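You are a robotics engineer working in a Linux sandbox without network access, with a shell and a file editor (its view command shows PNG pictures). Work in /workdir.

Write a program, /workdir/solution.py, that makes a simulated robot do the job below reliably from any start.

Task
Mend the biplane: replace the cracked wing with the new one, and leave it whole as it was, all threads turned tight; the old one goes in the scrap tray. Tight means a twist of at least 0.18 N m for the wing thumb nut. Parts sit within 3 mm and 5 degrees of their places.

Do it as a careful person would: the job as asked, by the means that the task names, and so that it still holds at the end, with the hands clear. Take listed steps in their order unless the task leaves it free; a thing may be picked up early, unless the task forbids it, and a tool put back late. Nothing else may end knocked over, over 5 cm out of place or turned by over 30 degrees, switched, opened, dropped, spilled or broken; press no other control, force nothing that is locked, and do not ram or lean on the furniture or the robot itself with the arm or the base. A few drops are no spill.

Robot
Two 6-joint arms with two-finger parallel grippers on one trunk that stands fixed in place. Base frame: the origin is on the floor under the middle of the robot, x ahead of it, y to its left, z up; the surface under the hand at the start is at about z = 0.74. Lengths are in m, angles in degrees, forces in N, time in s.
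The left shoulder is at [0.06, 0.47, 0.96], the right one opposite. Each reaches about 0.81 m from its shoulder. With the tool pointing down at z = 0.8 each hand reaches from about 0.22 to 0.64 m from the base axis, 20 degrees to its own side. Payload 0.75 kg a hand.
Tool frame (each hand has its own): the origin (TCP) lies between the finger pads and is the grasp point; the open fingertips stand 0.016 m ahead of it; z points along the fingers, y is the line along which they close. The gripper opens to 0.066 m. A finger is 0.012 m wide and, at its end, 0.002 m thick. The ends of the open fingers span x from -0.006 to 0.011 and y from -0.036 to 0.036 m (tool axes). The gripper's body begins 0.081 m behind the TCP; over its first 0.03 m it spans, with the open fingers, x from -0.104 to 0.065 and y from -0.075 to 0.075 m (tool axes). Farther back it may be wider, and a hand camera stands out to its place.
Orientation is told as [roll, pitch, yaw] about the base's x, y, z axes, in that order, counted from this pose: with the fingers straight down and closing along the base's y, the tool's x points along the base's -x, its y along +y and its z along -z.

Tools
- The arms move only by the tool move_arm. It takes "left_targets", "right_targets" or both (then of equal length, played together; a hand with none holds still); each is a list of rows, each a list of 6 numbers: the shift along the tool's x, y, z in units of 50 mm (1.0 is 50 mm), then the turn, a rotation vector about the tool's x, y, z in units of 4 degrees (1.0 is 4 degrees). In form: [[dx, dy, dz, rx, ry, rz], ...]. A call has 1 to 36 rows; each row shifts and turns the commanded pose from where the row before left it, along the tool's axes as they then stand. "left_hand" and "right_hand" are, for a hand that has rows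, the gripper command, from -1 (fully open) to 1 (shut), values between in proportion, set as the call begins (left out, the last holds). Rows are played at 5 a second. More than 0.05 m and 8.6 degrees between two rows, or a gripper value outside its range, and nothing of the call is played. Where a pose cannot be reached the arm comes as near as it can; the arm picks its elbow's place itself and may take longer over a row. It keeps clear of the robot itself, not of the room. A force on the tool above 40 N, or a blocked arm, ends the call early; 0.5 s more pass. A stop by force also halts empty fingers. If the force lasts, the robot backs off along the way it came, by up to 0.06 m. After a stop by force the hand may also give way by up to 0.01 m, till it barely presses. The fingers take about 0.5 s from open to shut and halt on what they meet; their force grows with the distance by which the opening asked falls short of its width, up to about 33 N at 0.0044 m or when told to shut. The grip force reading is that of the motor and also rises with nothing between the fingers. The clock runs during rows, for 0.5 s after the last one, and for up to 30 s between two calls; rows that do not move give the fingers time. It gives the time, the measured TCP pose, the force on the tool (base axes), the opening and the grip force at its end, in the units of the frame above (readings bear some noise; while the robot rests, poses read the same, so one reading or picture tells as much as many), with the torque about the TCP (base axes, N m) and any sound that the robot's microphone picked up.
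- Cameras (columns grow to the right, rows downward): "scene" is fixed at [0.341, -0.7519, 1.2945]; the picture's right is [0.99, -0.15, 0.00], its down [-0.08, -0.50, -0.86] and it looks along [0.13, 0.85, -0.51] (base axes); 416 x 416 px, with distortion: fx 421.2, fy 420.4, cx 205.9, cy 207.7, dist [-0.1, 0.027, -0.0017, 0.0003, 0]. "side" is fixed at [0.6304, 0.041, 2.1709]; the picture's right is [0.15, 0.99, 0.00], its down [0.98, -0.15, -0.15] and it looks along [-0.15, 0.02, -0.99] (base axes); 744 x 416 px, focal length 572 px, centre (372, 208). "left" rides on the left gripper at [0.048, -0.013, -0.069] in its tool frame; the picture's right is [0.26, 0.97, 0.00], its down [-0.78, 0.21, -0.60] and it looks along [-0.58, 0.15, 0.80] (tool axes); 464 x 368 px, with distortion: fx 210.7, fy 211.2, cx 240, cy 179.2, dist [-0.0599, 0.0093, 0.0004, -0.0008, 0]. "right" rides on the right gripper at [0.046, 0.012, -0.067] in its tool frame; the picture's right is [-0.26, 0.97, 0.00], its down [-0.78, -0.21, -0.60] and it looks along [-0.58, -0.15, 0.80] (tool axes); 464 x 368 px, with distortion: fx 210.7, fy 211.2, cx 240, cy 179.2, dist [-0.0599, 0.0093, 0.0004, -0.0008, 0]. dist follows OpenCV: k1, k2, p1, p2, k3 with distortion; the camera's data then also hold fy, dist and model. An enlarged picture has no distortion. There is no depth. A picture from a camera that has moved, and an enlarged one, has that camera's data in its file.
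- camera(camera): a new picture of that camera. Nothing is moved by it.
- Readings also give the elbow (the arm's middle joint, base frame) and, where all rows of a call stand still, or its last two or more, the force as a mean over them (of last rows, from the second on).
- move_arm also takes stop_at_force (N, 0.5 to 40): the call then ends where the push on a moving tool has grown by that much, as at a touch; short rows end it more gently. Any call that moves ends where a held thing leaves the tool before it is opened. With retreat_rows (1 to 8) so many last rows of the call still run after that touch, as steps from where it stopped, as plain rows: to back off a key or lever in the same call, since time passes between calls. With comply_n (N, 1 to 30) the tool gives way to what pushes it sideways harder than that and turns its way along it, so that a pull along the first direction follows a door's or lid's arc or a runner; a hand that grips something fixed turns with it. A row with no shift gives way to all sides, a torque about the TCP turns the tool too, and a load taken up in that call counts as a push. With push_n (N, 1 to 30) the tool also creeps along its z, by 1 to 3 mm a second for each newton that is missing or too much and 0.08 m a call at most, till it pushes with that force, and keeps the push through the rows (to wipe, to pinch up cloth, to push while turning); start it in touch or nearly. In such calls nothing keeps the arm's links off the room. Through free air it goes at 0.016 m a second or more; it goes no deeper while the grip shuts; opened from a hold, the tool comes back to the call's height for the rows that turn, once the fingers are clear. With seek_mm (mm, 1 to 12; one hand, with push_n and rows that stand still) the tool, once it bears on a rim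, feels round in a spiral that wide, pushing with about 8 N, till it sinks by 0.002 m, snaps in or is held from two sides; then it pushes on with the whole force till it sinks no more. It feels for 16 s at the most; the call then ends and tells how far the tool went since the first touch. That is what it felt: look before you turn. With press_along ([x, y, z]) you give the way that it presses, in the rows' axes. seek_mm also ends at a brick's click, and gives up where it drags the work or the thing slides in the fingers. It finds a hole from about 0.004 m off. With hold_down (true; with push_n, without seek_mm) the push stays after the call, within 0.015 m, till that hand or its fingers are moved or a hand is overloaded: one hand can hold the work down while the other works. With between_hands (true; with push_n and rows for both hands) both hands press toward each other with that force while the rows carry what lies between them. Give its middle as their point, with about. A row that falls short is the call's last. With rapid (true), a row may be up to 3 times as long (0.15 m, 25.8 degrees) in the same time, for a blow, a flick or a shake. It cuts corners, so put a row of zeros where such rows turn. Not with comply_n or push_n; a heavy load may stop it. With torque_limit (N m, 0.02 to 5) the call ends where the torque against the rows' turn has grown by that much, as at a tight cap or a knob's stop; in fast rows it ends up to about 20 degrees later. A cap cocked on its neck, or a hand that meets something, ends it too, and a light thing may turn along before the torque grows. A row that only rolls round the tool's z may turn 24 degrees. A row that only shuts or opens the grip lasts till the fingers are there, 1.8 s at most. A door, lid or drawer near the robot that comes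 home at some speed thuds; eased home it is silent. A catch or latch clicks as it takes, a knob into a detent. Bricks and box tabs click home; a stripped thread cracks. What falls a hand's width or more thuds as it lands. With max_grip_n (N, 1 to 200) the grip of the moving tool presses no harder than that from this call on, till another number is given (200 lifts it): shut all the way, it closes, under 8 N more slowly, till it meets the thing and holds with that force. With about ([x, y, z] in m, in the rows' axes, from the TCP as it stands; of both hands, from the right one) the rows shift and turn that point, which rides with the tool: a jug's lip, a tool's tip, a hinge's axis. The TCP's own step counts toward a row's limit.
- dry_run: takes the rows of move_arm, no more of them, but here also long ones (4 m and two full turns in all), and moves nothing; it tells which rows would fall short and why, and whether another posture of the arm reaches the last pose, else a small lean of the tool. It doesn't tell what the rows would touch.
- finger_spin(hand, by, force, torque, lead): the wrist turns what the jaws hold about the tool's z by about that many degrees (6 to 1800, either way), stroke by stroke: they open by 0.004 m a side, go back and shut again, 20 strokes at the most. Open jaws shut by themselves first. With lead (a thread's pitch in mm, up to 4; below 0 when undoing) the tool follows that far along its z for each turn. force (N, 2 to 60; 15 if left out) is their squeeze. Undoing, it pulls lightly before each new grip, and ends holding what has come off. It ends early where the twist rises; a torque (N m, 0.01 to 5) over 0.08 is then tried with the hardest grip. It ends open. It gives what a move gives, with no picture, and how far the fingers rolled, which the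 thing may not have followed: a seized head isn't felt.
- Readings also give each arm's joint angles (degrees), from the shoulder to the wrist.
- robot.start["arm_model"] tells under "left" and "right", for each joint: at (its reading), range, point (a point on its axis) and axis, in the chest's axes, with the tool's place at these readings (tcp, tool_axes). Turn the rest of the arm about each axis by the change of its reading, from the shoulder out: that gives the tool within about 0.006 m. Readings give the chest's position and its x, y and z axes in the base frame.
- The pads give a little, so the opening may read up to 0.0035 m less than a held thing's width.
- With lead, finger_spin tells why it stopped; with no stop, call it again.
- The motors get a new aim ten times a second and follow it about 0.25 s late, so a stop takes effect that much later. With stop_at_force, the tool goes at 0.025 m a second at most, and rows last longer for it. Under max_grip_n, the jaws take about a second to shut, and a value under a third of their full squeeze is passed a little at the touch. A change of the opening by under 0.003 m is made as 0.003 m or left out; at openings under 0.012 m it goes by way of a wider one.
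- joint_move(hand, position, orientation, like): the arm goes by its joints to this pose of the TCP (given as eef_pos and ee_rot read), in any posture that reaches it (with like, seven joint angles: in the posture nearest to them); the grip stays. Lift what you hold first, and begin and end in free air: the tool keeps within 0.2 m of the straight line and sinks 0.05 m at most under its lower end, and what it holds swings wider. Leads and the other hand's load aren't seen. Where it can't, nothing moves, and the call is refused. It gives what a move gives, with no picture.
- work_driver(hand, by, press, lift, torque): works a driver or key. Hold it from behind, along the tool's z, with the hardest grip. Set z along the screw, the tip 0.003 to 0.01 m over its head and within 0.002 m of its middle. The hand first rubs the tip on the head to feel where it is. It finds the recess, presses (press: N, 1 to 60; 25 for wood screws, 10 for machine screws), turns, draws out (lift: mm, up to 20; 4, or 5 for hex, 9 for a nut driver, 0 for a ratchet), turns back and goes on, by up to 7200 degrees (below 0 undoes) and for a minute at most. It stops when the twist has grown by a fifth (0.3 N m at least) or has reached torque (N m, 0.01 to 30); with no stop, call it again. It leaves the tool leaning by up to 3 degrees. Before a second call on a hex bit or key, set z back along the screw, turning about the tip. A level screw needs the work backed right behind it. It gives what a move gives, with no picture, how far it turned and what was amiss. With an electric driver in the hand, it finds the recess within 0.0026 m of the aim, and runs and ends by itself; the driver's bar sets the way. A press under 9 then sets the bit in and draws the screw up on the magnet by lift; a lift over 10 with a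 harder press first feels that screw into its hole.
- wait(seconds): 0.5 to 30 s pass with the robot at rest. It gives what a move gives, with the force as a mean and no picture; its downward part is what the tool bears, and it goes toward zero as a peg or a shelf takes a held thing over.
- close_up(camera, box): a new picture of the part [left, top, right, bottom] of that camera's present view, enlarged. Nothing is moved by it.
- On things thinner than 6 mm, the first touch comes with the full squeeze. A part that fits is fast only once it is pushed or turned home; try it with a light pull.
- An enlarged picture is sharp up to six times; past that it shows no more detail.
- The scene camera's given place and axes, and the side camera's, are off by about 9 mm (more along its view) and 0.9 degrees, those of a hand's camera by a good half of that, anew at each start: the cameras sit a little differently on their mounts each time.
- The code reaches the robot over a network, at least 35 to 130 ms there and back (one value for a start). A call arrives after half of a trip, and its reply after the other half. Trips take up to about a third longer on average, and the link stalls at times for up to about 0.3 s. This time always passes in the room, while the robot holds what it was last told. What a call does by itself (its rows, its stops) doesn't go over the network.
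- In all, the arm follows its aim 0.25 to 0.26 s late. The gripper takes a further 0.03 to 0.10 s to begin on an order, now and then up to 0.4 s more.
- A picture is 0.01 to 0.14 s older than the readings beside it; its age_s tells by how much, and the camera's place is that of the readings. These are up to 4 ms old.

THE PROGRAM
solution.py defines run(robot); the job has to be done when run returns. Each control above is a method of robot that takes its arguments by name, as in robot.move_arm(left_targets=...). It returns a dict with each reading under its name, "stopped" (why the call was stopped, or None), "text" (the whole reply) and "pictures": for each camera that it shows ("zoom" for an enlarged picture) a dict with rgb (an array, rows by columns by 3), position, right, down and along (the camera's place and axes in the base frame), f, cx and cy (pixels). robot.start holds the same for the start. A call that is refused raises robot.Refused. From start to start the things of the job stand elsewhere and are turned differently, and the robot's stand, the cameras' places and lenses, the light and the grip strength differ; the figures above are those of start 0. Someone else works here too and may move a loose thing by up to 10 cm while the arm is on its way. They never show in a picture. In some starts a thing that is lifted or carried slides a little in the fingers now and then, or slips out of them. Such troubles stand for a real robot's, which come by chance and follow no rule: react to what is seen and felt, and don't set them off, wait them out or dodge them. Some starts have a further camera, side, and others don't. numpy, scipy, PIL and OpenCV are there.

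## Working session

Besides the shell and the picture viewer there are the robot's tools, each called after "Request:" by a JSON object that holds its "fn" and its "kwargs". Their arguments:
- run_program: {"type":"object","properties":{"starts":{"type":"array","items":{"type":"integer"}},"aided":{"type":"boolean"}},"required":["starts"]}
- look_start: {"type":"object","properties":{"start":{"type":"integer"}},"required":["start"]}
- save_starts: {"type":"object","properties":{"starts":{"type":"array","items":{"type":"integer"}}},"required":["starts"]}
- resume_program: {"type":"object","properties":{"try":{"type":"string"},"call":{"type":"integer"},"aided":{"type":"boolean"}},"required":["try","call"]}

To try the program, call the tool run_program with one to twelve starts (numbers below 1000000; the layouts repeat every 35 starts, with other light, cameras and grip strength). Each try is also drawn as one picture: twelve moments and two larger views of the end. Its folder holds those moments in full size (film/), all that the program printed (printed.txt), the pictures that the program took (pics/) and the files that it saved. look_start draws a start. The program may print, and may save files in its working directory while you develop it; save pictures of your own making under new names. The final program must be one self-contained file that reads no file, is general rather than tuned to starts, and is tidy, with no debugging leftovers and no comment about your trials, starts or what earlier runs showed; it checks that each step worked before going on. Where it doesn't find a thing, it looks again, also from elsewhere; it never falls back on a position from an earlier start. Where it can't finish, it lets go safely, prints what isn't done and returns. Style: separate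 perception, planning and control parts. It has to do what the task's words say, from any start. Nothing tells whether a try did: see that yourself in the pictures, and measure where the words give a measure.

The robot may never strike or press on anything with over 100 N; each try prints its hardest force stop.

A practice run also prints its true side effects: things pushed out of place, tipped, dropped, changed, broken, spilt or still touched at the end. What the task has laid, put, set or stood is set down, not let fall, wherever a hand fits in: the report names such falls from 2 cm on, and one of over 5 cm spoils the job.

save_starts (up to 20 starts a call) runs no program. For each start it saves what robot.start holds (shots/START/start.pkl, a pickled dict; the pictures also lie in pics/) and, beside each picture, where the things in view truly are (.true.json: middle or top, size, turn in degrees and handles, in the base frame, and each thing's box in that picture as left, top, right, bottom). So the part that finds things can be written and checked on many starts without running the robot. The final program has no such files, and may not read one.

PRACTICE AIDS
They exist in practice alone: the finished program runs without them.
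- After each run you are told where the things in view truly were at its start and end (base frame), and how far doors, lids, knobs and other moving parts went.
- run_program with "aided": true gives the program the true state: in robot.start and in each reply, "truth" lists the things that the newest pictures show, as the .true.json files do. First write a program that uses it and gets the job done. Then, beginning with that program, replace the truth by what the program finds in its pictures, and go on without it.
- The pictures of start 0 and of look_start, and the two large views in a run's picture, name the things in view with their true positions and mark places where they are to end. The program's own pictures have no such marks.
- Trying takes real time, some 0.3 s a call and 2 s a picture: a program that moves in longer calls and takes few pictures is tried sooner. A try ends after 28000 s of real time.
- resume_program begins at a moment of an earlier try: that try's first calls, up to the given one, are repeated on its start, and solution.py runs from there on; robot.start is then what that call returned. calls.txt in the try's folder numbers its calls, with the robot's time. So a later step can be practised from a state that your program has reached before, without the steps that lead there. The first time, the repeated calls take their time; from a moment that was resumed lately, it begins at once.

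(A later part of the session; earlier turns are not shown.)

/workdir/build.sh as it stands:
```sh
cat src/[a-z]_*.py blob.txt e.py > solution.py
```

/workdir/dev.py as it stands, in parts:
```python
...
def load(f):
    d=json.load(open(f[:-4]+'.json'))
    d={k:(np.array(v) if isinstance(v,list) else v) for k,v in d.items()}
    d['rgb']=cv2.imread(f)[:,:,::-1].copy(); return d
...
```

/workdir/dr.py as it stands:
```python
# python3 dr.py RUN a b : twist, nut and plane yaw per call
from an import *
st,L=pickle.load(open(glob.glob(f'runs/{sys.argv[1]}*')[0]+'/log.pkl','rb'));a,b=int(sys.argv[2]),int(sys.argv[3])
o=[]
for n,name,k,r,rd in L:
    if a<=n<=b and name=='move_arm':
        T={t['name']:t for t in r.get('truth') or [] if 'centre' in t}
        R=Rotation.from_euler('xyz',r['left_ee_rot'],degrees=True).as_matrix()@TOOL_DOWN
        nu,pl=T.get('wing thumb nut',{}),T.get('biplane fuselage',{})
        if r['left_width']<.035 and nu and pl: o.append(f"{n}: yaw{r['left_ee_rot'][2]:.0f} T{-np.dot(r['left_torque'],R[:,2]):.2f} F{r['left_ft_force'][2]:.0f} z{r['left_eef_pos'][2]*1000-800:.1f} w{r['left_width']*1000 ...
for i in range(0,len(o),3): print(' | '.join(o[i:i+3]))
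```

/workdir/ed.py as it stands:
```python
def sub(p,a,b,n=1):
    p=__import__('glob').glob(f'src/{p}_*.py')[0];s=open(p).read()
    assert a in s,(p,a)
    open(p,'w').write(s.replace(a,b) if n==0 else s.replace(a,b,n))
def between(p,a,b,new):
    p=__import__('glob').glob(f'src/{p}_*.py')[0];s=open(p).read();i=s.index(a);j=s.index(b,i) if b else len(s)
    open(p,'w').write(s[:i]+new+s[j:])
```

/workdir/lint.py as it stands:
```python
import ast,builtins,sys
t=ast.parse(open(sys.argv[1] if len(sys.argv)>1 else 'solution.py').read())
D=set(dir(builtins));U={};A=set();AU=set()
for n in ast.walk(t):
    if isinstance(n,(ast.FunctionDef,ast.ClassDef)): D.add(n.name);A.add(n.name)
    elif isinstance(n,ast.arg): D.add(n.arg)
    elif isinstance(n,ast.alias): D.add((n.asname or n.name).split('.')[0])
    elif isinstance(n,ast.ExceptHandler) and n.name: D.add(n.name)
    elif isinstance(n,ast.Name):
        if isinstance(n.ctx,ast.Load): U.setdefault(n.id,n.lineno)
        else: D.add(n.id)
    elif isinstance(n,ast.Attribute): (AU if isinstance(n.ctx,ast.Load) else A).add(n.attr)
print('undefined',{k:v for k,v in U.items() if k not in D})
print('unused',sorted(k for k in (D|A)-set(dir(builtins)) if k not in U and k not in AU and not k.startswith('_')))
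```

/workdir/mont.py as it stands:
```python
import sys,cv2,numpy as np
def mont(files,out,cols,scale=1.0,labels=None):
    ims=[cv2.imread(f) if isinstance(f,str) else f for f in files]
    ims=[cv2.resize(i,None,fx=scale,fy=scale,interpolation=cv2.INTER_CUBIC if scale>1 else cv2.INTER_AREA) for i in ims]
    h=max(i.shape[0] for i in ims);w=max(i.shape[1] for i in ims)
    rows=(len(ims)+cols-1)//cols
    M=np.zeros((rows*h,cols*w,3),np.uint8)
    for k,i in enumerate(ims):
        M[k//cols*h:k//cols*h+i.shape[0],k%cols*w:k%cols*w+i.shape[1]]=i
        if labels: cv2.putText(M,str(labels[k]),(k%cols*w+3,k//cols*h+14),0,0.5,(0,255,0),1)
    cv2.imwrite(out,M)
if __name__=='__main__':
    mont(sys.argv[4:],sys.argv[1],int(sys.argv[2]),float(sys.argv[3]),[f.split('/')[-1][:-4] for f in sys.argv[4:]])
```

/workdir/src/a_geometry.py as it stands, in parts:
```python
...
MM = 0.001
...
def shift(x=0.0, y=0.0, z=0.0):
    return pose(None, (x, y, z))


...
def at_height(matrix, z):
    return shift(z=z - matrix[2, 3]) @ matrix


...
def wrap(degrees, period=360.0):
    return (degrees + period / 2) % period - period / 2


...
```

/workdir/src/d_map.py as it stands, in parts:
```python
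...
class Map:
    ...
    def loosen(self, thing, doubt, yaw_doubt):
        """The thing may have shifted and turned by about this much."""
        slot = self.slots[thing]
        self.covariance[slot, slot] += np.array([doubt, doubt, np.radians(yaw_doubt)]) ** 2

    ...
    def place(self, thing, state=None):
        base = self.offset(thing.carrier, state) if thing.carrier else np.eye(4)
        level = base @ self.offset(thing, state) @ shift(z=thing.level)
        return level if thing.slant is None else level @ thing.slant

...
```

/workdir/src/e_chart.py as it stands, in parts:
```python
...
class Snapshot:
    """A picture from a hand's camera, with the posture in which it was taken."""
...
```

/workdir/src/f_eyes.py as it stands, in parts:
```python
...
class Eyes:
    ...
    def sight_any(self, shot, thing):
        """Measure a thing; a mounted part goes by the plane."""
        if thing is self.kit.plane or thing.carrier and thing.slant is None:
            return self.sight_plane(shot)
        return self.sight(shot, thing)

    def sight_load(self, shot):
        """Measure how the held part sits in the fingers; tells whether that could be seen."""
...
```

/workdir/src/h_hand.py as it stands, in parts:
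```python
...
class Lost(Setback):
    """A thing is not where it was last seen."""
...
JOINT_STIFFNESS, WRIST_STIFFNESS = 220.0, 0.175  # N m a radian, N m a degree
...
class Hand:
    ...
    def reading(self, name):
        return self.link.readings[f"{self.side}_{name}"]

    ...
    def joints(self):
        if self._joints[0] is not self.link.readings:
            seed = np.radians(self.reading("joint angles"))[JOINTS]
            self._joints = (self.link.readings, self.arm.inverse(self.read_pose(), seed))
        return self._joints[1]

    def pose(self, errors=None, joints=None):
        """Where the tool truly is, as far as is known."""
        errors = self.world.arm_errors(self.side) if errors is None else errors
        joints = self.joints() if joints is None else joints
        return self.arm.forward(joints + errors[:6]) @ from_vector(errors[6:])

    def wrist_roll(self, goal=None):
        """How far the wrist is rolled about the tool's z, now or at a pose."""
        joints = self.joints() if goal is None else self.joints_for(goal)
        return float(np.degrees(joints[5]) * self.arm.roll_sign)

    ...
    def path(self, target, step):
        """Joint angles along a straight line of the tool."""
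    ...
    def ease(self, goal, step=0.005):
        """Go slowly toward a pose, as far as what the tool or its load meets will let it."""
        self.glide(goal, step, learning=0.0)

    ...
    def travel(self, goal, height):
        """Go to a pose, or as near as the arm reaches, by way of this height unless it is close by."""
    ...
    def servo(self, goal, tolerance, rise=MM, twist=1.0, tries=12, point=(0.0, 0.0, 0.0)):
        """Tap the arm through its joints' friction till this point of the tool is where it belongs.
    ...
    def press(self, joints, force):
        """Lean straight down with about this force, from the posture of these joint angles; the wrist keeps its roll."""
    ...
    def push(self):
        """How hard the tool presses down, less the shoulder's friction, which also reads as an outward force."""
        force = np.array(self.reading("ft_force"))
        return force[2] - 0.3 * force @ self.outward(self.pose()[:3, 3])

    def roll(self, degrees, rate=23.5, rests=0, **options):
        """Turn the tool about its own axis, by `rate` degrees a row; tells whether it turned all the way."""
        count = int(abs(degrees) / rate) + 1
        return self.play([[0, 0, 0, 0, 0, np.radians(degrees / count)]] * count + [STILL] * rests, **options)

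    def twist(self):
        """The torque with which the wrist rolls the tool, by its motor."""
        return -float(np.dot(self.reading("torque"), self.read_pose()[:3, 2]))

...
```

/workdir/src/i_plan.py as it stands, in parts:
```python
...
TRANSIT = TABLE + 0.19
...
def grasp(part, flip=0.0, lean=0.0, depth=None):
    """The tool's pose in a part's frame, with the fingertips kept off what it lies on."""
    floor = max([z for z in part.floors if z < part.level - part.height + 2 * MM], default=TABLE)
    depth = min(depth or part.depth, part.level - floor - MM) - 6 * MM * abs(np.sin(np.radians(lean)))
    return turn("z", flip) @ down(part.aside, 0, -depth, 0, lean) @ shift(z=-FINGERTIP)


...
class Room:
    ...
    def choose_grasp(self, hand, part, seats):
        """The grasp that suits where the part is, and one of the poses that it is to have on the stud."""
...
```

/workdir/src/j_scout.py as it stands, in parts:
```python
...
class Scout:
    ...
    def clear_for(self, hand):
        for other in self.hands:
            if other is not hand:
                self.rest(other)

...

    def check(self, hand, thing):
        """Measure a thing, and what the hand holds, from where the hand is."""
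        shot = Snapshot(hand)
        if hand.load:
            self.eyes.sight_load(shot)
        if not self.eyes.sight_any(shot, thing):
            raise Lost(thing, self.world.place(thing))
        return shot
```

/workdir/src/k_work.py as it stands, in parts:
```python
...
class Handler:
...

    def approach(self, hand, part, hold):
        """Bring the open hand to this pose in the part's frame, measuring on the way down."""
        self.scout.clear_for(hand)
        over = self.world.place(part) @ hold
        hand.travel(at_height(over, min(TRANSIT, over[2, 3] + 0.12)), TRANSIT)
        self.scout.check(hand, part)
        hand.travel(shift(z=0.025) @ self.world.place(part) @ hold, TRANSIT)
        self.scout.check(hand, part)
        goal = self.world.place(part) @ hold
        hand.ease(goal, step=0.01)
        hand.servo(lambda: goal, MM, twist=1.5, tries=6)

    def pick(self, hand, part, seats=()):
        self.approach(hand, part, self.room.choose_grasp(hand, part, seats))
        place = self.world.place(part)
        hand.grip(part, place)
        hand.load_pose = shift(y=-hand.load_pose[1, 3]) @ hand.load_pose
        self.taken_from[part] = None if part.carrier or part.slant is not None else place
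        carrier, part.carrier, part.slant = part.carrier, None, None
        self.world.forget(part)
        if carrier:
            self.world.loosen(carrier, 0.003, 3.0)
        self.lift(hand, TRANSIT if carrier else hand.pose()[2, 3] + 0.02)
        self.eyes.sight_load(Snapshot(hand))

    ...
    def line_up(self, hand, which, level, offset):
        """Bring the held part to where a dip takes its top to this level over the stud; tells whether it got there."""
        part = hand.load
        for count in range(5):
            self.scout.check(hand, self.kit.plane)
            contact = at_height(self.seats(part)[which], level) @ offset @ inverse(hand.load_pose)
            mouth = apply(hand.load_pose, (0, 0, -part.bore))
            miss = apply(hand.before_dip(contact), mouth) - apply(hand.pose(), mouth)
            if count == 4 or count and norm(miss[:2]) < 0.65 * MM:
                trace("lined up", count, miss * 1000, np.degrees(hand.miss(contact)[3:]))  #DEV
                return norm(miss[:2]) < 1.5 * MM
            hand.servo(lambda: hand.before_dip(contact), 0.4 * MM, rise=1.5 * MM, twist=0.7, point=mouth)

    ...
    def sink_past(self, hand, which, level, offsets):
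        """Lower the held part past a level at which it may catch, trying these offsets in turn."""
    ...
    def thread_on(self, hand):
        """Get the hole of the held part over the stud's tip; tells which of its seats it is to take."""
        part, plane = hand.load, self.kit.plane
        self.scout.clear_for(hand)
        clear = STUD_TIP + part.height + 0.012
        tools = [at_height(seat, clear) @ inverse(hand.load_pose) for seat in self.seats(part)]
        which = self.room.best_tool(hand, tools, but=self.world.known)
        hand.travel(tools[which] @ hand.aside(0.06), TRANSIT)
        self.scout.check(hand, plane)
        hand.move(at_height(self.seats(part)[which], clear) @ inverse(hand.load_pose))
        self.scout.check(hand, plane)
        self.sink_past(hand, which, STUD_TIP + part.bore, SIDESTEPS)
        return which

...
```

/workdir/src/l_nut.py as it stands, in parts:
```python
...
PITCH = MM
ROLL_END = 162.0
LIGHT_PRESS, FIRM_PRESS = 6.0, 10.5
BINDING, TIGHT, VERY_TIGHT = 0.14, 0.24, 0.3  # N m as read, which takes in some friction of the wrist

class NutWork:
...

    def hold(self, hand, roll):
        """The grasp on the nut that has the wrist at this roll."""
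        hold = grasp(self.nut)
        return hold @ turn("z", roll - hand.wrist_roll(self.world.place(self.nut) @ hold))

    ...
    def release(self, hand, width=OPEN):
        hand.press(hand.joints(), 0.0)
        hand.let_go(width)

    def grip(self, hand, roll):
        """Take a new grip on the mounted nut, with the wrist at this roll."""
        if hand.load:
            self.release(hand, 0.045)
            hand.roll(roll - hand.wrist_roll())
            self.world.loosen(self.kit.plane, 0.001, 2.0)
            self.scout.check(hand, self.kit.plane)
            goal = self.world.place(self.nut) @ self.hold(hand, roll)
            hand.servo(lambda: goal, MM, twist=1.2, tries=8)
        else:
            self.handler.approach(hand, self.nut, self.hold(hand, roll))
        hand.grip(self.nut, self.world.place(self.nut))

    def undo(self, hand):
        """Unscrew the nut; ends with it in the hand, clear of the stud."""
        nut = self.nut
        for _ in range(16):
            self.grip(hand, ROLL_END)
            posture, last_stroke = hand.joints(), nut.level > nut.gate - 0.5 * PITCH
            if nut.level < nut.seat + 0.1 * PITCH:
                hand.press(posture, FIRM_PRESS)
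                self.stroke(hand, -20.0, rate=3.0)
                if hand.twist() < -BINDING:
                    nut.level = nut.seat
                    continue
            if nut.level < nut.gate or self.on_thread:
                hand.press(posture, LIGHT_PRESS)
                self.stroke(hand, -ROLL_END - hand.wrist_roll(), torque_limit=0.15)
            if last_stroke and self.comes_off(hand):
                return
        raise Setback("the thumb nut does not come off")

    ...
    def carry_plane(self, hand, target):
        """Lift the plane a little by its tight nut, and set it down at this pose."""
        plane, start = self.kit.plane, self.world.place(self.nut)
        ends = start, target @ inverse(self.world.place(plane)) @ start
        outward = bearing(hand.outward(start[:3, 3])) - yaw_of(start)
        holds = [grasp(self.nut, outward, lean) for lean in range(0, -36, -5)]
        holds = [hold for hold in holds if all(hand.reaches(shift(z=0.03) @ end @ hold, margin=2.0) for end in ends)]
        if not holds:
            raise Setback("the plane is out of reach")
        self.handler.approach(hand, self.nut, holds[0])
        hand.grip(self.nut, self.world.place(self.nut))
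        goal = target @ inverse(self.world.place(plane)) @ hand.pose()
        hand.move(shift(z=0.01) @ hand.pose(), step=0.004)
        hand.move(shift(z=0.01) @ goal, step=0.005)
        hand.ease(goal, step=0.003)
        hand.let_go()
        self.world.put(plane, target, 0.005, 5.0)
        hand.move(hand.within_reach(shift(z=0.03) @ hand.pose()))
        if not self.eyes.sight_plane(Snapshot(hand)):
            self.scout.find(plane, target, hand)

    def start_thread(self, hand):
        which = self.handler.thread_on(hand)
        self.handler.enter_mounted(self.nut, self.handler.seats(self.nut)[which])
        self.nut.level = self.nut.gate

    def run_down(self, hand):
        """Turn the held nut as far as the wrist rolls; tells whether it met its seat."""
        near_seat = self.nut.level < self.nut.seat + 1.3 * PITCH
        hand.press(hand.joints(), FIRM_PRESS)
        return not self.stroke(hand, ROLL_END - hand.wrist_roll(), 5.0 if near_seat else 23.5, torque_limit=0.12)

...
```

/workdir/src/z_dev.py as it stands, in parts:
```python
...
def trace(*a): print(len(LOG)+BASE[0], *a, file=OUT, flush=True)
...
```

```bash
cd /workdir; cat > tmp/q.py <<'EOF'
import sys; sys.path.insert(0,'.')
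from an import *
st,L=pickle.load(open('runs/032_start57/log.pkl','rb'))
for n,name,k,r,rd in L:
    if n in (405,406):
        print(k); print(r['text'][:1200]); print([x for x in r if x not in('text','truth')])
EOF
python3 tmp/q.py; python3 dr.py 032_start57 715 736;  python3 dr.py 032_start58 700 760; ls runs | tail -12
```

```text
{'left_targets': [[0.0, 0.0, 0.0, 0.0, 0.0, 1.0], [0.0, 0.0, 0.0, 0.0, 0.0, 0.0], [0.0, 0.0, 0.0, 0.0, 0.0, 0.0], [0.0, 0.0, 0.0, 0.0, 0.0, 0.0], [0.0, 0.0, 0.0, 0.0, 0.0, 0.0], [0.0, 0.0, 0.0, 0.0, 0.0, 0.0]]}
time: 636.2
left_eef_pos: [0.399, 0.0896, 0.8659]
left_ee_rot: [1.3, 2.2, 92.0]
left_ft_force: [-0.8, 0.3, 13.9]
left_mean force: [-1.46, 1.33, 13.56]
left_torque: [0.02, 0.06, 0.02]
left_width: 0.0263
left_finger_force: 32.5
left_joint angles: [47.3, 36.0, 0.0, 73.9, 2.6, 69.3, 138.4]
left_elbow: [0.2121, 0.305, 1.1679]
right_eef_pos: [0.3007, -0.4675, 1.0684]
right_ee_rot: [0.8, -1.9, 0.7]
right_ft_force: [0.7, 0.5, 0.2]
right_mean force: [-0.04, -0.02, 0.08]
right_torque: [0.01, -0.02, 0.01]
right_width: 0.0658
right_finger_force: 0.0
right_joint angles: [-0.1, -23.6, 0.0, 111.9, 0.8, 89.9, -0.8]
right_elbow: [-0.0061, -0.47, 1.259]
left joints allow a turn about the tool's z of: [310.0, -30.0]
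chest position: [-0.0003, 0.0, 0.9601]
chest axes: [[1.0, 0.0, 0.0002], [0.0, 1.0, 0.0], [-0.0002, 0.0, 1.0]]
['stopped', 'time', 'left_eef_pos', 'left_ee_rot', 'left_ft_force', 'left_mean force', 'left_torque', 'left_width', 'left_finger_force', 'left_joint angles', 'left_elbow', 'right_eef_pos', 'right_ee_rot', 'right_ft_force', 'right_mean force', 'right_torque', 'right_width', 'right_finger_force', 'right_joint angles', 'right_elbow', "left joints allow a turn about the tool's z of", 'chest position', 'chest axes']
{'left_targets': [[0.0, 0.0, 0.0, 0.0, 0.0, 1.0], [0.0, 0.0, 0.0, 0.0, 0.0, 0.0], [0.0, 0.0, 0.0, 0.0, 0.0, 0.0], [0.0, 0.0, 0.0, 0.0, 0.0, 0.0], [0.0, 0.0, 0.0, 0.0, 0.0, 0.0], [0.0, 0.0, 0.0, 0.0, 0.0, 0.0]]}
time: 638.0
left_eef_pos: [0.399, 0.0896, 0.8659]
left_ee_rot: [1.2, 2.3, 88.0]
left_ft_force: [-0.6, 0.6, 13.6]
left_mean force: [-1.26, 0.92, 13.94]
left_torque: [0.05, 0.12, 0.04]
left_width: 0.0263
left_finger_force: 32.9
left_joint angles: [47.3, 36.0, 0.0, 73.9, 2.6, 69.3, 134.3]
left_elbow: [0.2121, 0.305, 1.1679]
right_eef_pos: [0.3007, -0.4675, 1.0684]
right_ee_rot: [0.8, -1.9, 0.7]
right_ft_force: [0.5, -0.5, -0.3]
right_mean force: [0.18, -0.3, -0.04]
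right_torque: [-0.02, -0.01, 0.01]
right_width: 0.0658
right_finger_force: 0.0
right_joint angles: [-0.1, -23.6, 0.0, 111.9, 0.8, 89.9, -0.8]
right_elbow: [-0.0061, -0.47, 1.259]
left joints allow a turn about the tool's z of: [310.0, -40.0]
chest position: [-0.0003, 0.0, 0.9601]
chest axes: [[1.0, 0.0, 0.0002], [0.0, 1.0, 0.0], [-0.0002, 0.0, 1.0]]
['stopped', 'time', 'left_eef_pos', 'left_ee_rot', 'left_ft_force', 'left_mean force', 'left_torque', 'left_width', 'left_finger_force', 'left_joint angles', 'left_elbow', 'right_eef_pos', 'right_ee_rot', 'right_ft_force', 'right_mean force', 'right_torque', 'right_width', 'right_finger_force', 'right_joint angles', 'right_elbow', "left joints allow a turn about the tool's z of", 'chest position', 'chest axes']
715: yaw115 T0.01 F-0 z68.5 w26.6 rel169 pl148 | 716: yaw115 T0.07 F5 z68.4 w26.6 rel169 pl148 | 717: yaw115 T0.03 F13 z68.3 w26.6 rel169 pl148
718: yaw112 T0.03 F-0 z67.6 w26.6 rel169 pl149 | 719: yaw112 T-0.11 F14 z67.4 w26.6 rel169 pl149 | 720: yaw110 T0.24 F12 z67.2 w26.6 rel169 pl149
721: yaw106 T0.24 F13 z67.1 w26.6 rel169 pl149 | 722: yaw103 T0.30 F11 z66.8 w26.6 rel169 pl149 | 723: yaw101 T0.10 F-0 z66.9 w26.6 rel168 pl149
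727: yaw116 T0.00 F1 z67.1 w26.6 rel169 pl148 | 728: yaw116 T-0.07 F15 z66.9 w26.6 rel169 pl148 | 729: yaw114 T0.19 F15 z66.6 w26.6 rel168 pl148
730: yaw110 T0.27 F11 z66.1 w26.6 rel168 pl148 | 731: yaw105 T0.20 F11 z65.6 w26.3 rel168 pl148 | 732: yaw101 T0.20 F10 z64.8 w26.6 rel168 pl148
733: yaw98 T0.30 F9 z64.6 w26.6 rel167 pl148 | 734: yaw94 T0.37 F10 z64.5 w26.9 rel166 pl148 | 735: yaw94 T0.27 F2 z64.6 w26.9 rel166 pl148
700: yaw110 T0.02 F10 z62.4 w26.6 rel-45 pl177 | 701: yaw-69 T0.07 F10 z61.8 w26.6 rel137 pl177 | 702: yaw165 T-0.16 F3 z61.3 w26.6 rel11 pl177
703: yaw166 T-0.03 F3 z61.3 w26.6 rel11 pl177 | 714: yaw-52 T0.02 F1 z63.5 w26.4 rel12 pl177 | 715: yaw-52 T-0.01 F13 z63.7 w26.4 rel12 pl177
716: yaw-56 T0.04 F14 z63.7 w26.4 rel8 pl177 | 717: yaw-60 T0.06 F9 z63.7 w26.4 rel4 pl177 | 718: yaw-64 T0.10 F11 z63.7 w26.4 rel0 pl177
719: yaw-68 T0.14 F13 z63.6 w26.4 rel-4 pl177 | 720: yaw-71 T0.11 F10 z63.6 w26.4 rel-7 pl177 | 721: yaw-75 T0.15 F14 z63.5 w26.4 rel-11 pl177
722: yaw-79 T0.18 F14 z63.5 w26.4 rel-15 pl177 | 723: yaw-83 T0.18 F9 z63.2 w26.6 rel-16 pl177 | 724: yaw-87 T0.18 F10 z62.8 w26.6 rel-18 pl177
725: yaw-91 T0.20 F11 z62.6 w26.6 rel-20 pl177 | 726: yaw-95 T0.23 F11 z62.5 w26.6 rel-22 pl177 | 727: yaw-98 T0.25 F12 z62.2 w26.6 rel-24 pl177
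728: yaw-102 T0.28 F10 z62.2 w26.6 rel-27 pl177 | 729: yaw-107 T0.24 F11 z61.8 w26.4 rel-28 pl177 | 730: yaw-108 T0.12 F0 z61.8 w26.4 rel-27 pl176
740: yaw110 T0.02 F-1 z62.9 w26.8 rel-27 pl176 | 741: yaw110 T0.02 F12 z62.9 w26.8 rel-27 pl176 | 742: yaw108 T0.23 F16 z62.4 w26.8 rel-28 pl176
743: yaw103 T0.24 F13 z61.9 w26.8 rel-28 pl176 | 744: yaw98 T0.14 F14 z61.5 w26.8 rel-31 pl176 | 745: yaw95 T0.15 F13 z61.5 w26.8 rel-34 pl176
746: yaw91 T0.11 F12 z61.5 w26.8 rel-38 pl176 | 747: yaw87 T0.13 F12 z61.5 w26.8 rel-42 pl176 | 748: yaw83 T0.17 F12 z61.5 w26.8 rel-46 pl176
749: yaw79 T0.11 F10 z61.5 w26.8 rel-50 pl176 | 750: yaw75 T0.10 F10 z61.5 w26.8 rel-54 pl176 | 751: yaw71 T0.13 F10 z61.5 w26.8 rel-58 pl176
752: yaw67 T0.14 F11 z61.4 w26.8 rel-62 pl176 | 753: yaw63 T0.16 F12 z61.4 w26.8 rel-66 pl176 | 754: yaw59 T0.19 F12 z61.4 w26.8 rel-69 pl176
755: yaw55 T0.24 F13 z61.4 w27.0 rel-71 pl176 | 756: yaw51 T0.27 F13 z61.4 w26.8 rel-73 pl176 | 757: yaw50 T0.06 F-0 z61.4 w26.8 rel-73 pl175
027_start65
027_start75
028_start75
029_start75
030_start75
031_start75
032_start55
032_start56
032_start57
032_start58
032_start59
032_start60
```

```bash
cd /workdir; for r in 028 029 030 031; do echo == $r; grep -v -E " move | update | servo | load |guess|no sight" runs/${r}_start75/out.txt | cut -c1-260 | tail -14; done
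```

```text
== 028
579 tight roll -19.6 T 0.263 Fz 3.4 z 864.1 w 26.5 rel 171 pl 175
580 tight roll -14.9 T 0.136 Fz -0.6 z 864.0 w 26.5 rel 171 pl 172
581 tight roll -11.7 T 0.225 Fz 2.5 z 863.9 w 26.5 rel 171 pl 172
582 tight roll -7.3 T 0.253 Fz 4.5 z 863.9 w 26.5 rel 170 pl 169
583 tight roll -3.3 T 0.168 Fz 5.3 z 863.8 w 26.5 rel 170 pl 166
584 tight roll 0.5 T 0.199 Fz 1.9 z 863.8 w 26.5 rel 170 pl 163
585 tight roll 4.8 T 0.130 Fz 0.2 z 864.0 w 26.5 rel 170 pl 159
586 tight roll 8.8 T 0.161 Fz -0.1 z 863.9 w 26.5 rel 170 pl 155
587 tight roll 13.0 T 0.135 Fz 0.4 z 863.8 w 26.5 rel 170 pl 151
588 tight roll 16.5 T 0.157 Fz 1.0 z 863.8 w 26.5 rel 170 pl 148
589 tight roll 20.7 T 0.124 Fz -0.1 z 863.8 w 26.5 rel 169 pl 145
590 tight roll 24.9 T 0.165 Fz 0.0 z 863.7 w 26.5 rel 170 pl 141
591 tight roll 28.5 T 0.139 Fz 0.1 z 863.6 w 26.5 rel 169 pl 138
592 tight roll 32.3 T 0.250 Fz 3.2 z 863.6 w 26.5 rel 169 pl 136
== 029
631 tight roll 52.9 T 0.234 Fz 7.9 z 862.7 w 26.5 rel 173 pl 178
632 tight roll 57.5 T 0.142 Fz 4.9 z 862.6 w 26.0 rel 173 pl 178
649 tight roll 13.3 T 0.140 Fz 12.5 z 865.9 w 26.8 rel 173 pl 178
650 tight roll 17.3 T 0.178 Fz 11.7 z 864.8 w 26.5 rel 173 pl 178
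651 tight roll 21.4 T 0.142 Fz 13.2 z 864.1 w 26.5 rel 173 pl 178
652 tight roll 25.4 T 0.130 Fz 14.6 z 863.3 w 26.5 rel 173 pl 178
653 tight roll 28.8 T 0.256 Fz 14.4 z 862.9 w 26.5 rel 173 pl 178
654 tight roll 32.8 T 0.248 Fz 12.2 z 862.3 w 26.5 rel 172 pl 178
655 tight roll 37.4 T 0.170 Fz 12.0 z 861.9 w 26.8 rel 172 pl 178
656 tight roll 42.0 T 0.016 Fz 11.3 z 861.6 w 26.8 rel 170 pl 178
657 tight roll 45.9 T 0.064 Fz 12.2 z 861.6 w 26.8 rel 166 pl 178
658 tight roll 50.0 T 0.058 Fz 10.4 z 861.5 w 26.8 rel 162 pl 178
659 tight roll 53.7 T 0.143 Fz 11.5 z 861.5 w 26.8 rel 158 pl 178
660 tight roll 57.6 T 0.080 Fz 11.6 z 861.5 w 26.8 rel 154 pl 178
== 030
636 tight-deep roll -1.2 T 0.159 Fz 2.9 z 861.3 w 26.5 rel 118 pl 170
637 tight-deep roll 2.4 T 0.121 Fz 9.4 z 861.3 w 26.5 rel 115 pl 170
638 tight-deep roll 6.6 T 0.198 Fz 8.6 z 861.3 w 26.5 rel 110 pl 170
639 tight-deep roll 10.2 T 0.196 Fz 6.4 z 861.3 w 26.5 rel 107 pl 170
640 tight-deep roll 14.3 T 0.158 Fz 8.3 z 861.3 w 26.5 rel 103 pl 170
641 tight-deep roll 18.2 T 0.168 Fz 8.1 z 861.3 w 26.5 rel 99 pl 170
642 tight-deep roll 22.0 T 0.190 Fz 8.7 z 861.3 w 26.5 rel 96 pl 169
643 tight-deep roll 25.7 T 0.247 Fz 6.2 z 861.3 w 26.5 rel 93 pl 169
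644 tight-deep roll 29.7 T 0.242 Fz 8.1 z 861.2 w 26.5 rel 89 pl 169
645 tight-deep roll 33.6 T 0.281 Fz 5.9 z 861.2 w 26.5 rel 85 pl 169
646 tight-deep roll 37.6 T 0.261 Fz 6.5 z 861.3 w 26.5 rel 81 pl 169
647 tight-deep roll 41.8 T 0.236 Fz 5.5 z 861.3 w 26.5 rel 78 pl 168
648 tight-deep roll 46.2 T 0.209 Fz 4.4 z 861.2 w 26.5 rel 75 pl 168
649 tight-deep roll 50.2 T 0.212 Fz 6.2 z 861.2 w 26.5 rel 72 pl 168
== 031
141 undo-deep roll -42.9 T -0.038 Fz 9.7 z 861.0 w 26.5 rel 13 pl 173
142 undo-deep roll -47.0 T -0.082 Fz 10.2 z 861.0 w 26.5 rel 17 pl 173
143 undo-deep roll -50.8 T -0.094 Fz 14.3 z 861.0 w 26.5 rel 21 pl 173
144 undo-deep roll -55.1 T -0.072 Fz 8.7 z 861.0 w 26.5 rel 25 pl 173
145 undo-deep roll -58.8 T -0.095 Fz 8.2 z 861.0 w 26.5 rel 29 pl 173
146 undo-deep roll -63.2 T -0.041 Fz 15.7 z 861.0 w 26.5 rel 33 pl 173
147 undo-deep roll -67.1 T -0.068 Fz 8.4 z 861.0 w 26.5 rel 37 pl 173
148 undo-deep roll -70.9 T -0.115 Fz 8.6 z 861.0 w 26.5 rel 41 pl 173
149 undo-deep roll -75.0 T -0.038 Fz 13.4 z 861.0 w 26.5 rel 45 pl 173
150 undo-deep roll -78.8 T -0.047 Fz 10.8 z 861.0 w 26.5 rel 49 pl 173
151 undo-deep roll -82.7 T -0.048 Fz 9.6 z 861.0 w 26.5 rel 52 pl 173
152 undo-deep roll -87.2 T -0.062 Fz 9.7 z 861.0 w 26.5 rel 57 pl 173
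153 undo-deep roll -91.0 T -0.085 Fz 9.1 z 861.0 w 26.5 rel 61 pl 173
154 undo-deep roll -94.7 T -0.033 Fz 8.8 z 861.0 w 26.5 rel 64 pl 173
```

```bash
cd /workdir; cat > tmp/edit3.py <<'EOF'
import sys; sys.path.insert(0,'.')
from ed import *
between('j','    def check(self, hand, thing):',None,'''    def glance(self, hand, thing):
        """Measure what the hand holds, and a thing if enough of it shows; gives the snapshot if it did."""
        shot = Snapshot(hand)
        if hand.load:
            self.eyes.sight_load(shot)
        return shot if self.eyes.sight_any(shot, thing) else None

    def check(self, hand, thing):
        """Measure a thing that has to show from where the hand is."""
        shot = self.glance(hand, thing)
        if not shot:
            raise Lost(thing, self.world.place(thing))
        return shot


''')
between('k','    def approach(self','    def pick(self','''    def approach(self, hand, part, hold):
        """Bring the open hand down to a part, measuring on the way; the function `hold` gives the grasp."""
        self.scout.clear_for(hand)
        over = self.world.place(part) @ hold()
        hand.travel(at_height(over, min(TRANSIT, over[2, 3] + 0.12)), TRANSIT)
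        self.scout.check(hand, part)
        hand.travel(shift(z=0.025) @ self.world.place(part) @ hold(), TRANSIT)
        self.scout.check(hand, part)
        goal = self.world.place(part) @ hold()
        hand.ease(goal, step=0.01)
        hand.servo(lambda: goal, MM, twist=1.5, tries=6)

''')
sub('k','''        self.approach(hand, part, self.room.choose_grasp(hand, part, seats))
''','''        hold = self.room.choose_grasp(hand, part, seats)
        self.approach(hand, part, lambda: hold)
''')
sub('k','''        for count in range(5):
            self.scout.check(hand, self.kit.plane)
''','''        for count in range(5):
            self.scout.glance(hand, self.kit.plane)
''')
sub('k','''        self.scout.check(hand, plane)
        self.sink_past(''','''        self.scout.glance(hand, plane)
        self.sink_past(''')
sub('l','''    def hold(self, hand, roll):
        """The grasp on the nut that has the wrist at this roll."""
        hold = grasp(self.nut)
''','''    def hold(self, hand, roll, depth):
        """The grasp on the nut that has the wrist at this roll."""
        hold = grasp(self.nut, depth=depth)
''')
sub('l','def grip(self, hand, roll):','def grip(self, hand, roll, depth=TURNING_DEPTH):')
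sub('l','''self.hold(hand, roll)
            hand.servo(lambda: goal, MM, twist=1.2, tries=8)''','''self.hold(hand, roll, depth)
            hand.servo(lambda: goal, MM, rise=1.5 * MM, twist=1.2, tries=8)''')
sub('l','self.handler.approach(hand, self.nut, self.hold(hand, roll))','self.handler.approach(hand, self.nut, lambda: self.hold(hand, roll, depth))')
sub('l','self.handler.approach(hand, self.nut, holds[0])','self.handler.approach(hand, self.nut, lambda: holds[0])')
sub('l','''            self.grip(hand, ROLL_END)
            posture, last_stroke = hand.joints(), nut.level > nut.gate - 0.5 * PITCH
''','''            last_stroke = nut.level > nut.gate - 0.5 * PITCH
            self.grip(hand, ROLL_END, nut.depth - MM if last_stroke else TURNING_DEPTH)
            posture = hand.joints()
''')
sub('l','ROLL_END = 162.0\n','ROLL_END = 162.0\nTURNING_DEPTH = 8.5 * MM  # keeps the fingertips from rubbing on the wing\n')
EOF
python3 tmp/edit3.py; cat > e.py <<'EOF'
def st(job, tag):
    h=job.worker; nu,pl,up=TRUTH['wing thumb nut'],TRUTH['biplane fuselage'],TRUTH['upper wing']
    trace(tag,'roll %.1f T %.3f push %.1f z %.1f w %.1f f %.0f rel %.0f pl %.0f wing %.0f'%(h.wrist_roll(),h.twist(),h.push(),h.pose()[2,3]*1000,h.reading('width')*1000,h.reading('finger_force'),wrap(nu['yaw']-pl['yaw']),pl['yaw'],wrap(up['yaw']-pl['yaw'])))
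def experiment(job):
    h=job.worker; nw=job.nut_work; nut=job.kit.nut
    job.handler.pick(h,nut); nw.start_thread(h)
    for stroke in range(12):
        if stroke: nw.grip(h,-ROLL_END)
        st(job,'gripped')
        if nw.run_down(h): break
    st(job,'seated')
    for force in (10.5,7.0,10.5,5.0):
        nw.grip(h,-60); st(job,'gripped %s'%force)
        posture=h.joints()
        for limit in (0.12,0.16,0.2,0.23,0.26,0.3,0.34):
            h.press(posture,force); st(job,' pressed')
            done=h.roll(16,2.0,torque_limit=limit); st(job,' limit %.2f %s'%(limit,'slipped' if done else 'STOP'))
            if h.pose()[2,3]<0.8633: break
            if done: h.roll(-h.twist()/WRIST_STIFFNESS)
        job.world.loosen(job.kit.plane,0.001,8.0)
    nw.release(h); st(job,'end')
EOF
cat blob.py; python3 blob.py 032_start60 9; sh build.sh; python3 lint.py
```

```text
import sys,pickle,base64,zlib,glob
f=glob.glob(f'runs/{sys.argv[1]}*/ck_{sys.argv[2]}.pkl')[0]
open('blob.txt','w').write('BLOB=%r\n'%base64.b64encode(zlib.compress(open(f,'rb').read())).decode());print(f,'call',pickle.load(open(f,'rb')))
runs/032_start60/ck_9.pkl call (300, 9)
undefined {}
unused ['persistent_id', 'persistent_load', 'run', 'sys', 'time', 'truth', 'tt']
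```

```bash
cd /workdir; tail -25 src/j_scout.py; tail -5 src/l_nut.py; head -5 src/k_work.py; head -5 src/m_scrap.py
```

```text
                return
        if not self.search(thing, self.tour(hand), hand) and not self.search(thing, [s for h in self.hands if h is not hand for s in self.tour(h)]):
            raise Setback(f"the {thing.name} is nowhere to be seen")

    def confirm(self, hand, thing):
        """Measure a thing from above, or find it anew if it has moved."""
        place = self.world.place(thing)
        if not any(self.eyes.sight_any(self.look_over(hand, place, roll), thing) for roll in (0.0, -40.0 * hand.sign)):
            self.find(thing, place, hand)

    def glance(self, hand, thing):
        """Measure what the hand holds, and a thing if enough of it shows; gives the snapshot if it did."""
        shot = Snapshot(hand)
        if hand.load:
            self.eyes.sight_load(shot)
        return shot if self.eyes.sight_any(shot, thing) else None

    def check(self, hand, thing):
        """Measure a thing that has to show from where the hand is."""
        shot = self.glance(hand, thing)
        if not shot:
            raise Lost(thing, self.world.place(thing))
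        return shot


            self.nut.level = min(self.nut.seat + rise, self.nut.gate)
            self.undo(hand)
            raise Setback("the thumb nut bound before its seat")


# =============================================================================
# Control: handling the parts
# =============================================================================

MOST_PIVOT = 8.0
# =============================================================================
# Control: passing the cracked wing to the other hand
# =============================================================================

MEETING_POINT = (0.36, 0.0, TABLE + 0.29)
```

Request:
{"fn": "resume_program", "kwargs": {"try": "032_start60", "call": 300, "aided": true}}

```text
start 60: the program ran to its end; ended at 766 s after 195 calls; force stops 0; side effects: none; picture: runs/033_start60/film.png
truly, at the start (base frame, m): biplane fuselage middle [0.42, 0.134, 0.799], turned 178.0 degrees; new wing middle [0.446, 0.378, 0.757], turned -79.0 degrees; red cabin block middle [0.421, 0.168, 0.822], turned 178.0 degrees; upper wing middle [0.421, 0.168, 0.822], turned 178.0 degrees; wing thumb nut middle [0.421, 0.168, 0.852], turned 178.0 degrees; cracked wing middle [0.421, 0.168, 0.801], turned 178.0 degrees; scrap tray top [0.45, -0.2, 0.744], turned -90.0 degrees; wing rest middle [0.446, 0.378, 0.747], turned -79.0 degrees; scrap tray middle [0.45, -0.2, 0.751], turned -90.0 degrees; leaflet middle [0.661, 0.193, 0.873], turned -86.0 degrees
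truly, at the end (base frame, m): biplane fuselage middle [0.407, 0.142, 0.799], turned 171.0 degrees; new wing middle [0.412, 0.176, 0.801], turned -9.0 degrees; red cabin block middle [0.412, 0.175, 0.822], turned 171.0 degrees; upper wing middle [0.412, 0.176, 0.822], turned 171.0 degrees; wing thumb nut middle [0.412, 0.176, 0.852], turned -40.0 degrees; cracked wing middle [0.449, -0.199, 0.747], turned 90.0 degrees; scrap tray top [0.45, -0.2, 0.744], turned -90.0 degrees; wing rest middle [0.448, 0.379, 0.747], turned -80.0 degrees; leaflet middle [0.661, 0.193, 0.873], turned -86.0 degrees; scrap tray middle [0.45, -0.2, 0.751], turned -90.0 degrees
```

```bash
cd /workdir; grep -E "roll|servo|PRESS|stroke|Trace|Error" runs/033_start60/out.txt | grep -v pressed | cut -c1-130
```

```text
308 servo 1 0 [ 0.4  -0.17  0.73] [-0.   -0.17 -0.12]
321 servo 2 0 [-0.27 -0.27 -0.03] [-0.38 -0.32 -0.22]
333 servo 3 0 [-0.16 -0.1  -0.03] [-0.16 -0.31  0.59]
338 servo 4 1 [ 0.15  0.27 -0.03] [-0.14  0.05  0.19]
342 gripped roll 80.6 T -0.004 push 2.6 z 869.0 w 26.4 f 33 rel -180 pl 178 wing 0
344 stroke 81 0.8648 0.05 [4.6, -3.0, 8.2] 0.8672
351 servo 3 1 [ 0.56 -0.07 -0.16] [ 0.09  0.07 -0.06]
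352 gripped roll -161.8 T -0.034 push -0.7 z 872.6 w 26.7 f 33 rel 97 pl 179 wing 0
354 stroke 323 0.8639 0.025 [-1.4, 1.2, 7.1] 0.8712
358 servo 0 0 [ 0.53  0.54 -0.68] [-0.4  -0.23  0.6 ]
359 gripped roll -161.9 T 0.001 push -0.4 z 872.0 w 26.7 f 33 rel 135 pl 178 wing 0
361 stroke 323 0.863 0.022 [6.2, -5.6, 10.7] 0.8707
369 servo 4 0 [-0.44  0.14  0.36] [-0.68 -0.12  0.15]
370 gripped roll -161.9 T -0.038 push 0.8 z 870.1 w 26.9 f 33 rel 171 pl 178 wing 0
372 stroke 323 0.8621 0.042 [-1.5, 0.7, 8.7] 0.8687
383 servo 7 1 [-0.9   0.17  0.77] [-0.    0.19 -0.18]
384 gripped roll -162.2 T 0.026 push 2.3 z 868.8 w 26.8 f 33 rel -151 pl 178 wing 0
386 stroke 323 0.8612 0.086 [2.4, -2.6, 8.7] 0.8677
392 servo 2 0 [0.48 0.53 1.13] [-0.23 -0.41 -0.34]
393 gripped roll -161.9 T -0.024 push -1.0 z 867.9 w 26.7 f 33 rel -116 pl 178 wing 0
395 stroke 323 0.8603 0.061 [-0.7, 0.0, 9.4] 0.8661
399 servo 0 0 [-0.65  0.05  1.27] [-0.05 -0.29 -0.22]
400 gripped roll -161.9 T 0.064 push 0.4 z 866.6 w 26.7 f 33 rel -79 pl 177 wing 0
403 stroke 323 0.8594 0.025 [4.1, -2.6, 8.8] 0.8647
408 servo 1 0 [0.78 0.07 0.72] [-0.23 -0.75 -0.14]
409 gripped roll -161.6 T -0.052 push -0.1 z 866.3 w 26.7 f 33 rel -43 pl 177 wing -1
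411 stroke 149 0.859 -0.108 [-0.3, 1.4, -0.1] 0.8653
411 seated roll -12.9 T -0.108 push 0.2 z 865.3 w 26.7 f 33 rel 170 pl 175 wing 0
415 servo 0 0 [-0.97 -0.6   1.04] [ 0.21 -0.54 -0.19]
416 gripped 10.5 roll -59.7 T -0.068 push 0.2 z 865.5 w 26.7 f 33 rel 171 pl 175 wing 0
418  limit 0.12 STOP roll -55.4 T -0.059 push 1.2 z 865.4 w 26.7 f 33 rel 167 pl 175 wing 0
420  limit 0.16 STOP roll -53.5 T -0.148 push 1.9 z 865.3 w 26.7 f 33 rel 165 pl 175 wing 0
422  limit 0.20 STOP roll -50.4 T -0.118 push 2.3 z 865.2 w 26.7 f 33 rel 162 pl 175 wing 0
424  limit 0.23 STOP roll -46.3 T -0.029 push 1.4 z 865.1 w 26.7 f 33 rel 159 pl 175 wing 0
426  limit 0.26 slipped roll -33.1 T 0.340 push 9.6 z 863.5 w 26.7 f 32 rel 157 pl 175 wing 0
429  limit 0.30 slipped roll -18.7 T 0.280 push 9.5 z 862.5 w 26.7 f 33 rel 153 pl 175 wing 0
437 servo 4 2 [-0.19 -0.56 -1.1 ] [-0.02  0.02  0.01]
438 gripped 7.0 roll -59.8 T -0.004 push 0.7 z 867.6 w 26.8 f 32 rel 152 pl 175 wing -1
440  limit 0.12 STOP roll -58.4 T -0.208 push 0.8 z 867.5 w 26.8 f 33 rel 153 pl 174 wing 0
442  limit 0.16 STOP roll -57.9 T -0.077 push 0.7 z 867.4 w 26.8 f 33 rel 153 pl 174 wing 0
444  limit 0.20 STOP roll -56.5 T -0.118 push 0.8 z 867.3 w 26.9 f 33 rel 153 pl 174 wing 0
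446  limit 0.23 STOP roll -54.6 T -0.186 push 0.7 z 867.2 w 26.8 f 33 rel 153 pl 174 wing 0
448  limit 0.26 slipped roll -41.4 T 0.248 push 8.3 z 866.4 w 26.7 f 33 rel 152 pl 174 wing 0
451  limit 0.30 slipped roll -27.1 T 0.298 push 6.5 z 865.9 w 26.7 f 33 rel 152 pl 173 wing 0
454  limit 0.34 slipped roll -12.6 T 0.233 push 4.6 z 865.4 w 26.7 f 33 rel 150 pl 173 wing -1
459 servo 0 0 [0.87 0.04 1.25] [-0.15 -0.55  0.28]
460 gripped 10.5 roll -59.6 T 0.058 push -0.5 z 865.3 w 26.7 f 33 rel 150 pl 173 wing -1
462  limit 0.12 STOP roll -56.2 T -0.001 push 0.4 z 864.8 w 26.7 f 33 rel 149 pl 173 wing -1
464  limit 0.16 STOP roll -54.2 T -0.098 push 1.5 z 864.4 w 26.7 f 32 rel 149 pl 173 wing -1
466  limit 0.20 STOP roll -53.3 T -0.127 push 2.2 z 864.4 w 26.7 f 32 rel 149 pl 173 wing -1
468  limit 0.23 STOP roll -52.5 T -0.116 push 2.4 z 864.2 w 26.8 f 33 rel 150 pl 173 wing -1
470  limit 0.26 STOP roll -50.9 T -0.149 push 1.9 z 864.1 w 26.7 f 33 rel 150 pl 173 wing -1
472  limit 0.30 STOP roll -38.2 T -0.238 push 2.0 z 863.3 w 26.3 f 33 rel 149 pl 173 wing -1
477 servo 1 1 [-0.5   0.74  0.97] [ 0.02  0.14 -0.  ]
478 gripped 5.0 roll -60.0 T 0.027 push 1.6 z 865.6 w 26.7 f 33 rel 149 pl 173 wing -1
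480  limit 0.12 STOP roll -58.8 T -0.166 push 0.9 z 865.5 w 26.7 f 34 rel 149 pl 173 wing -1
482  limit 0.16 STOP roll -57.1 T -0.118 push -0.1 z 865.4 w 26.7 f 33 rel 149 pl 173 wing -1
484  limit 0.20 STOP roll -55.0 T -0.116 push 1.9 z 865.3 w 26.7 f 33 rel 149 pl 173 wing -1
486  limit 0.23 STOP roll -54.0 T -0.134 push 2.2 z 865.5 w 26.7 f 33 rel 150 pl 173 wing -1
488  limit 0.26 STOP roll -52.7 T -0.164 push 2.4 z 865.4 w 26.8 f 33 rel 150 pl 173 wing -1
490  limit 0.30 STOP roll -51.5 T -0.134 push 1.9 z 865.1 w 26.8 f 34 rel 150 pl 173 wing -1
492  limit 0.34 slipped roll -38.8 T 0.356 push 6.8 z 865.1 w 26.5 f 33 rel 150 pl 171 wing 0
495 end roll -38.6 T 0.010 push 0.7 z 865.1 w 66.0 f 0 rel 149 pl 171 wing 0
```

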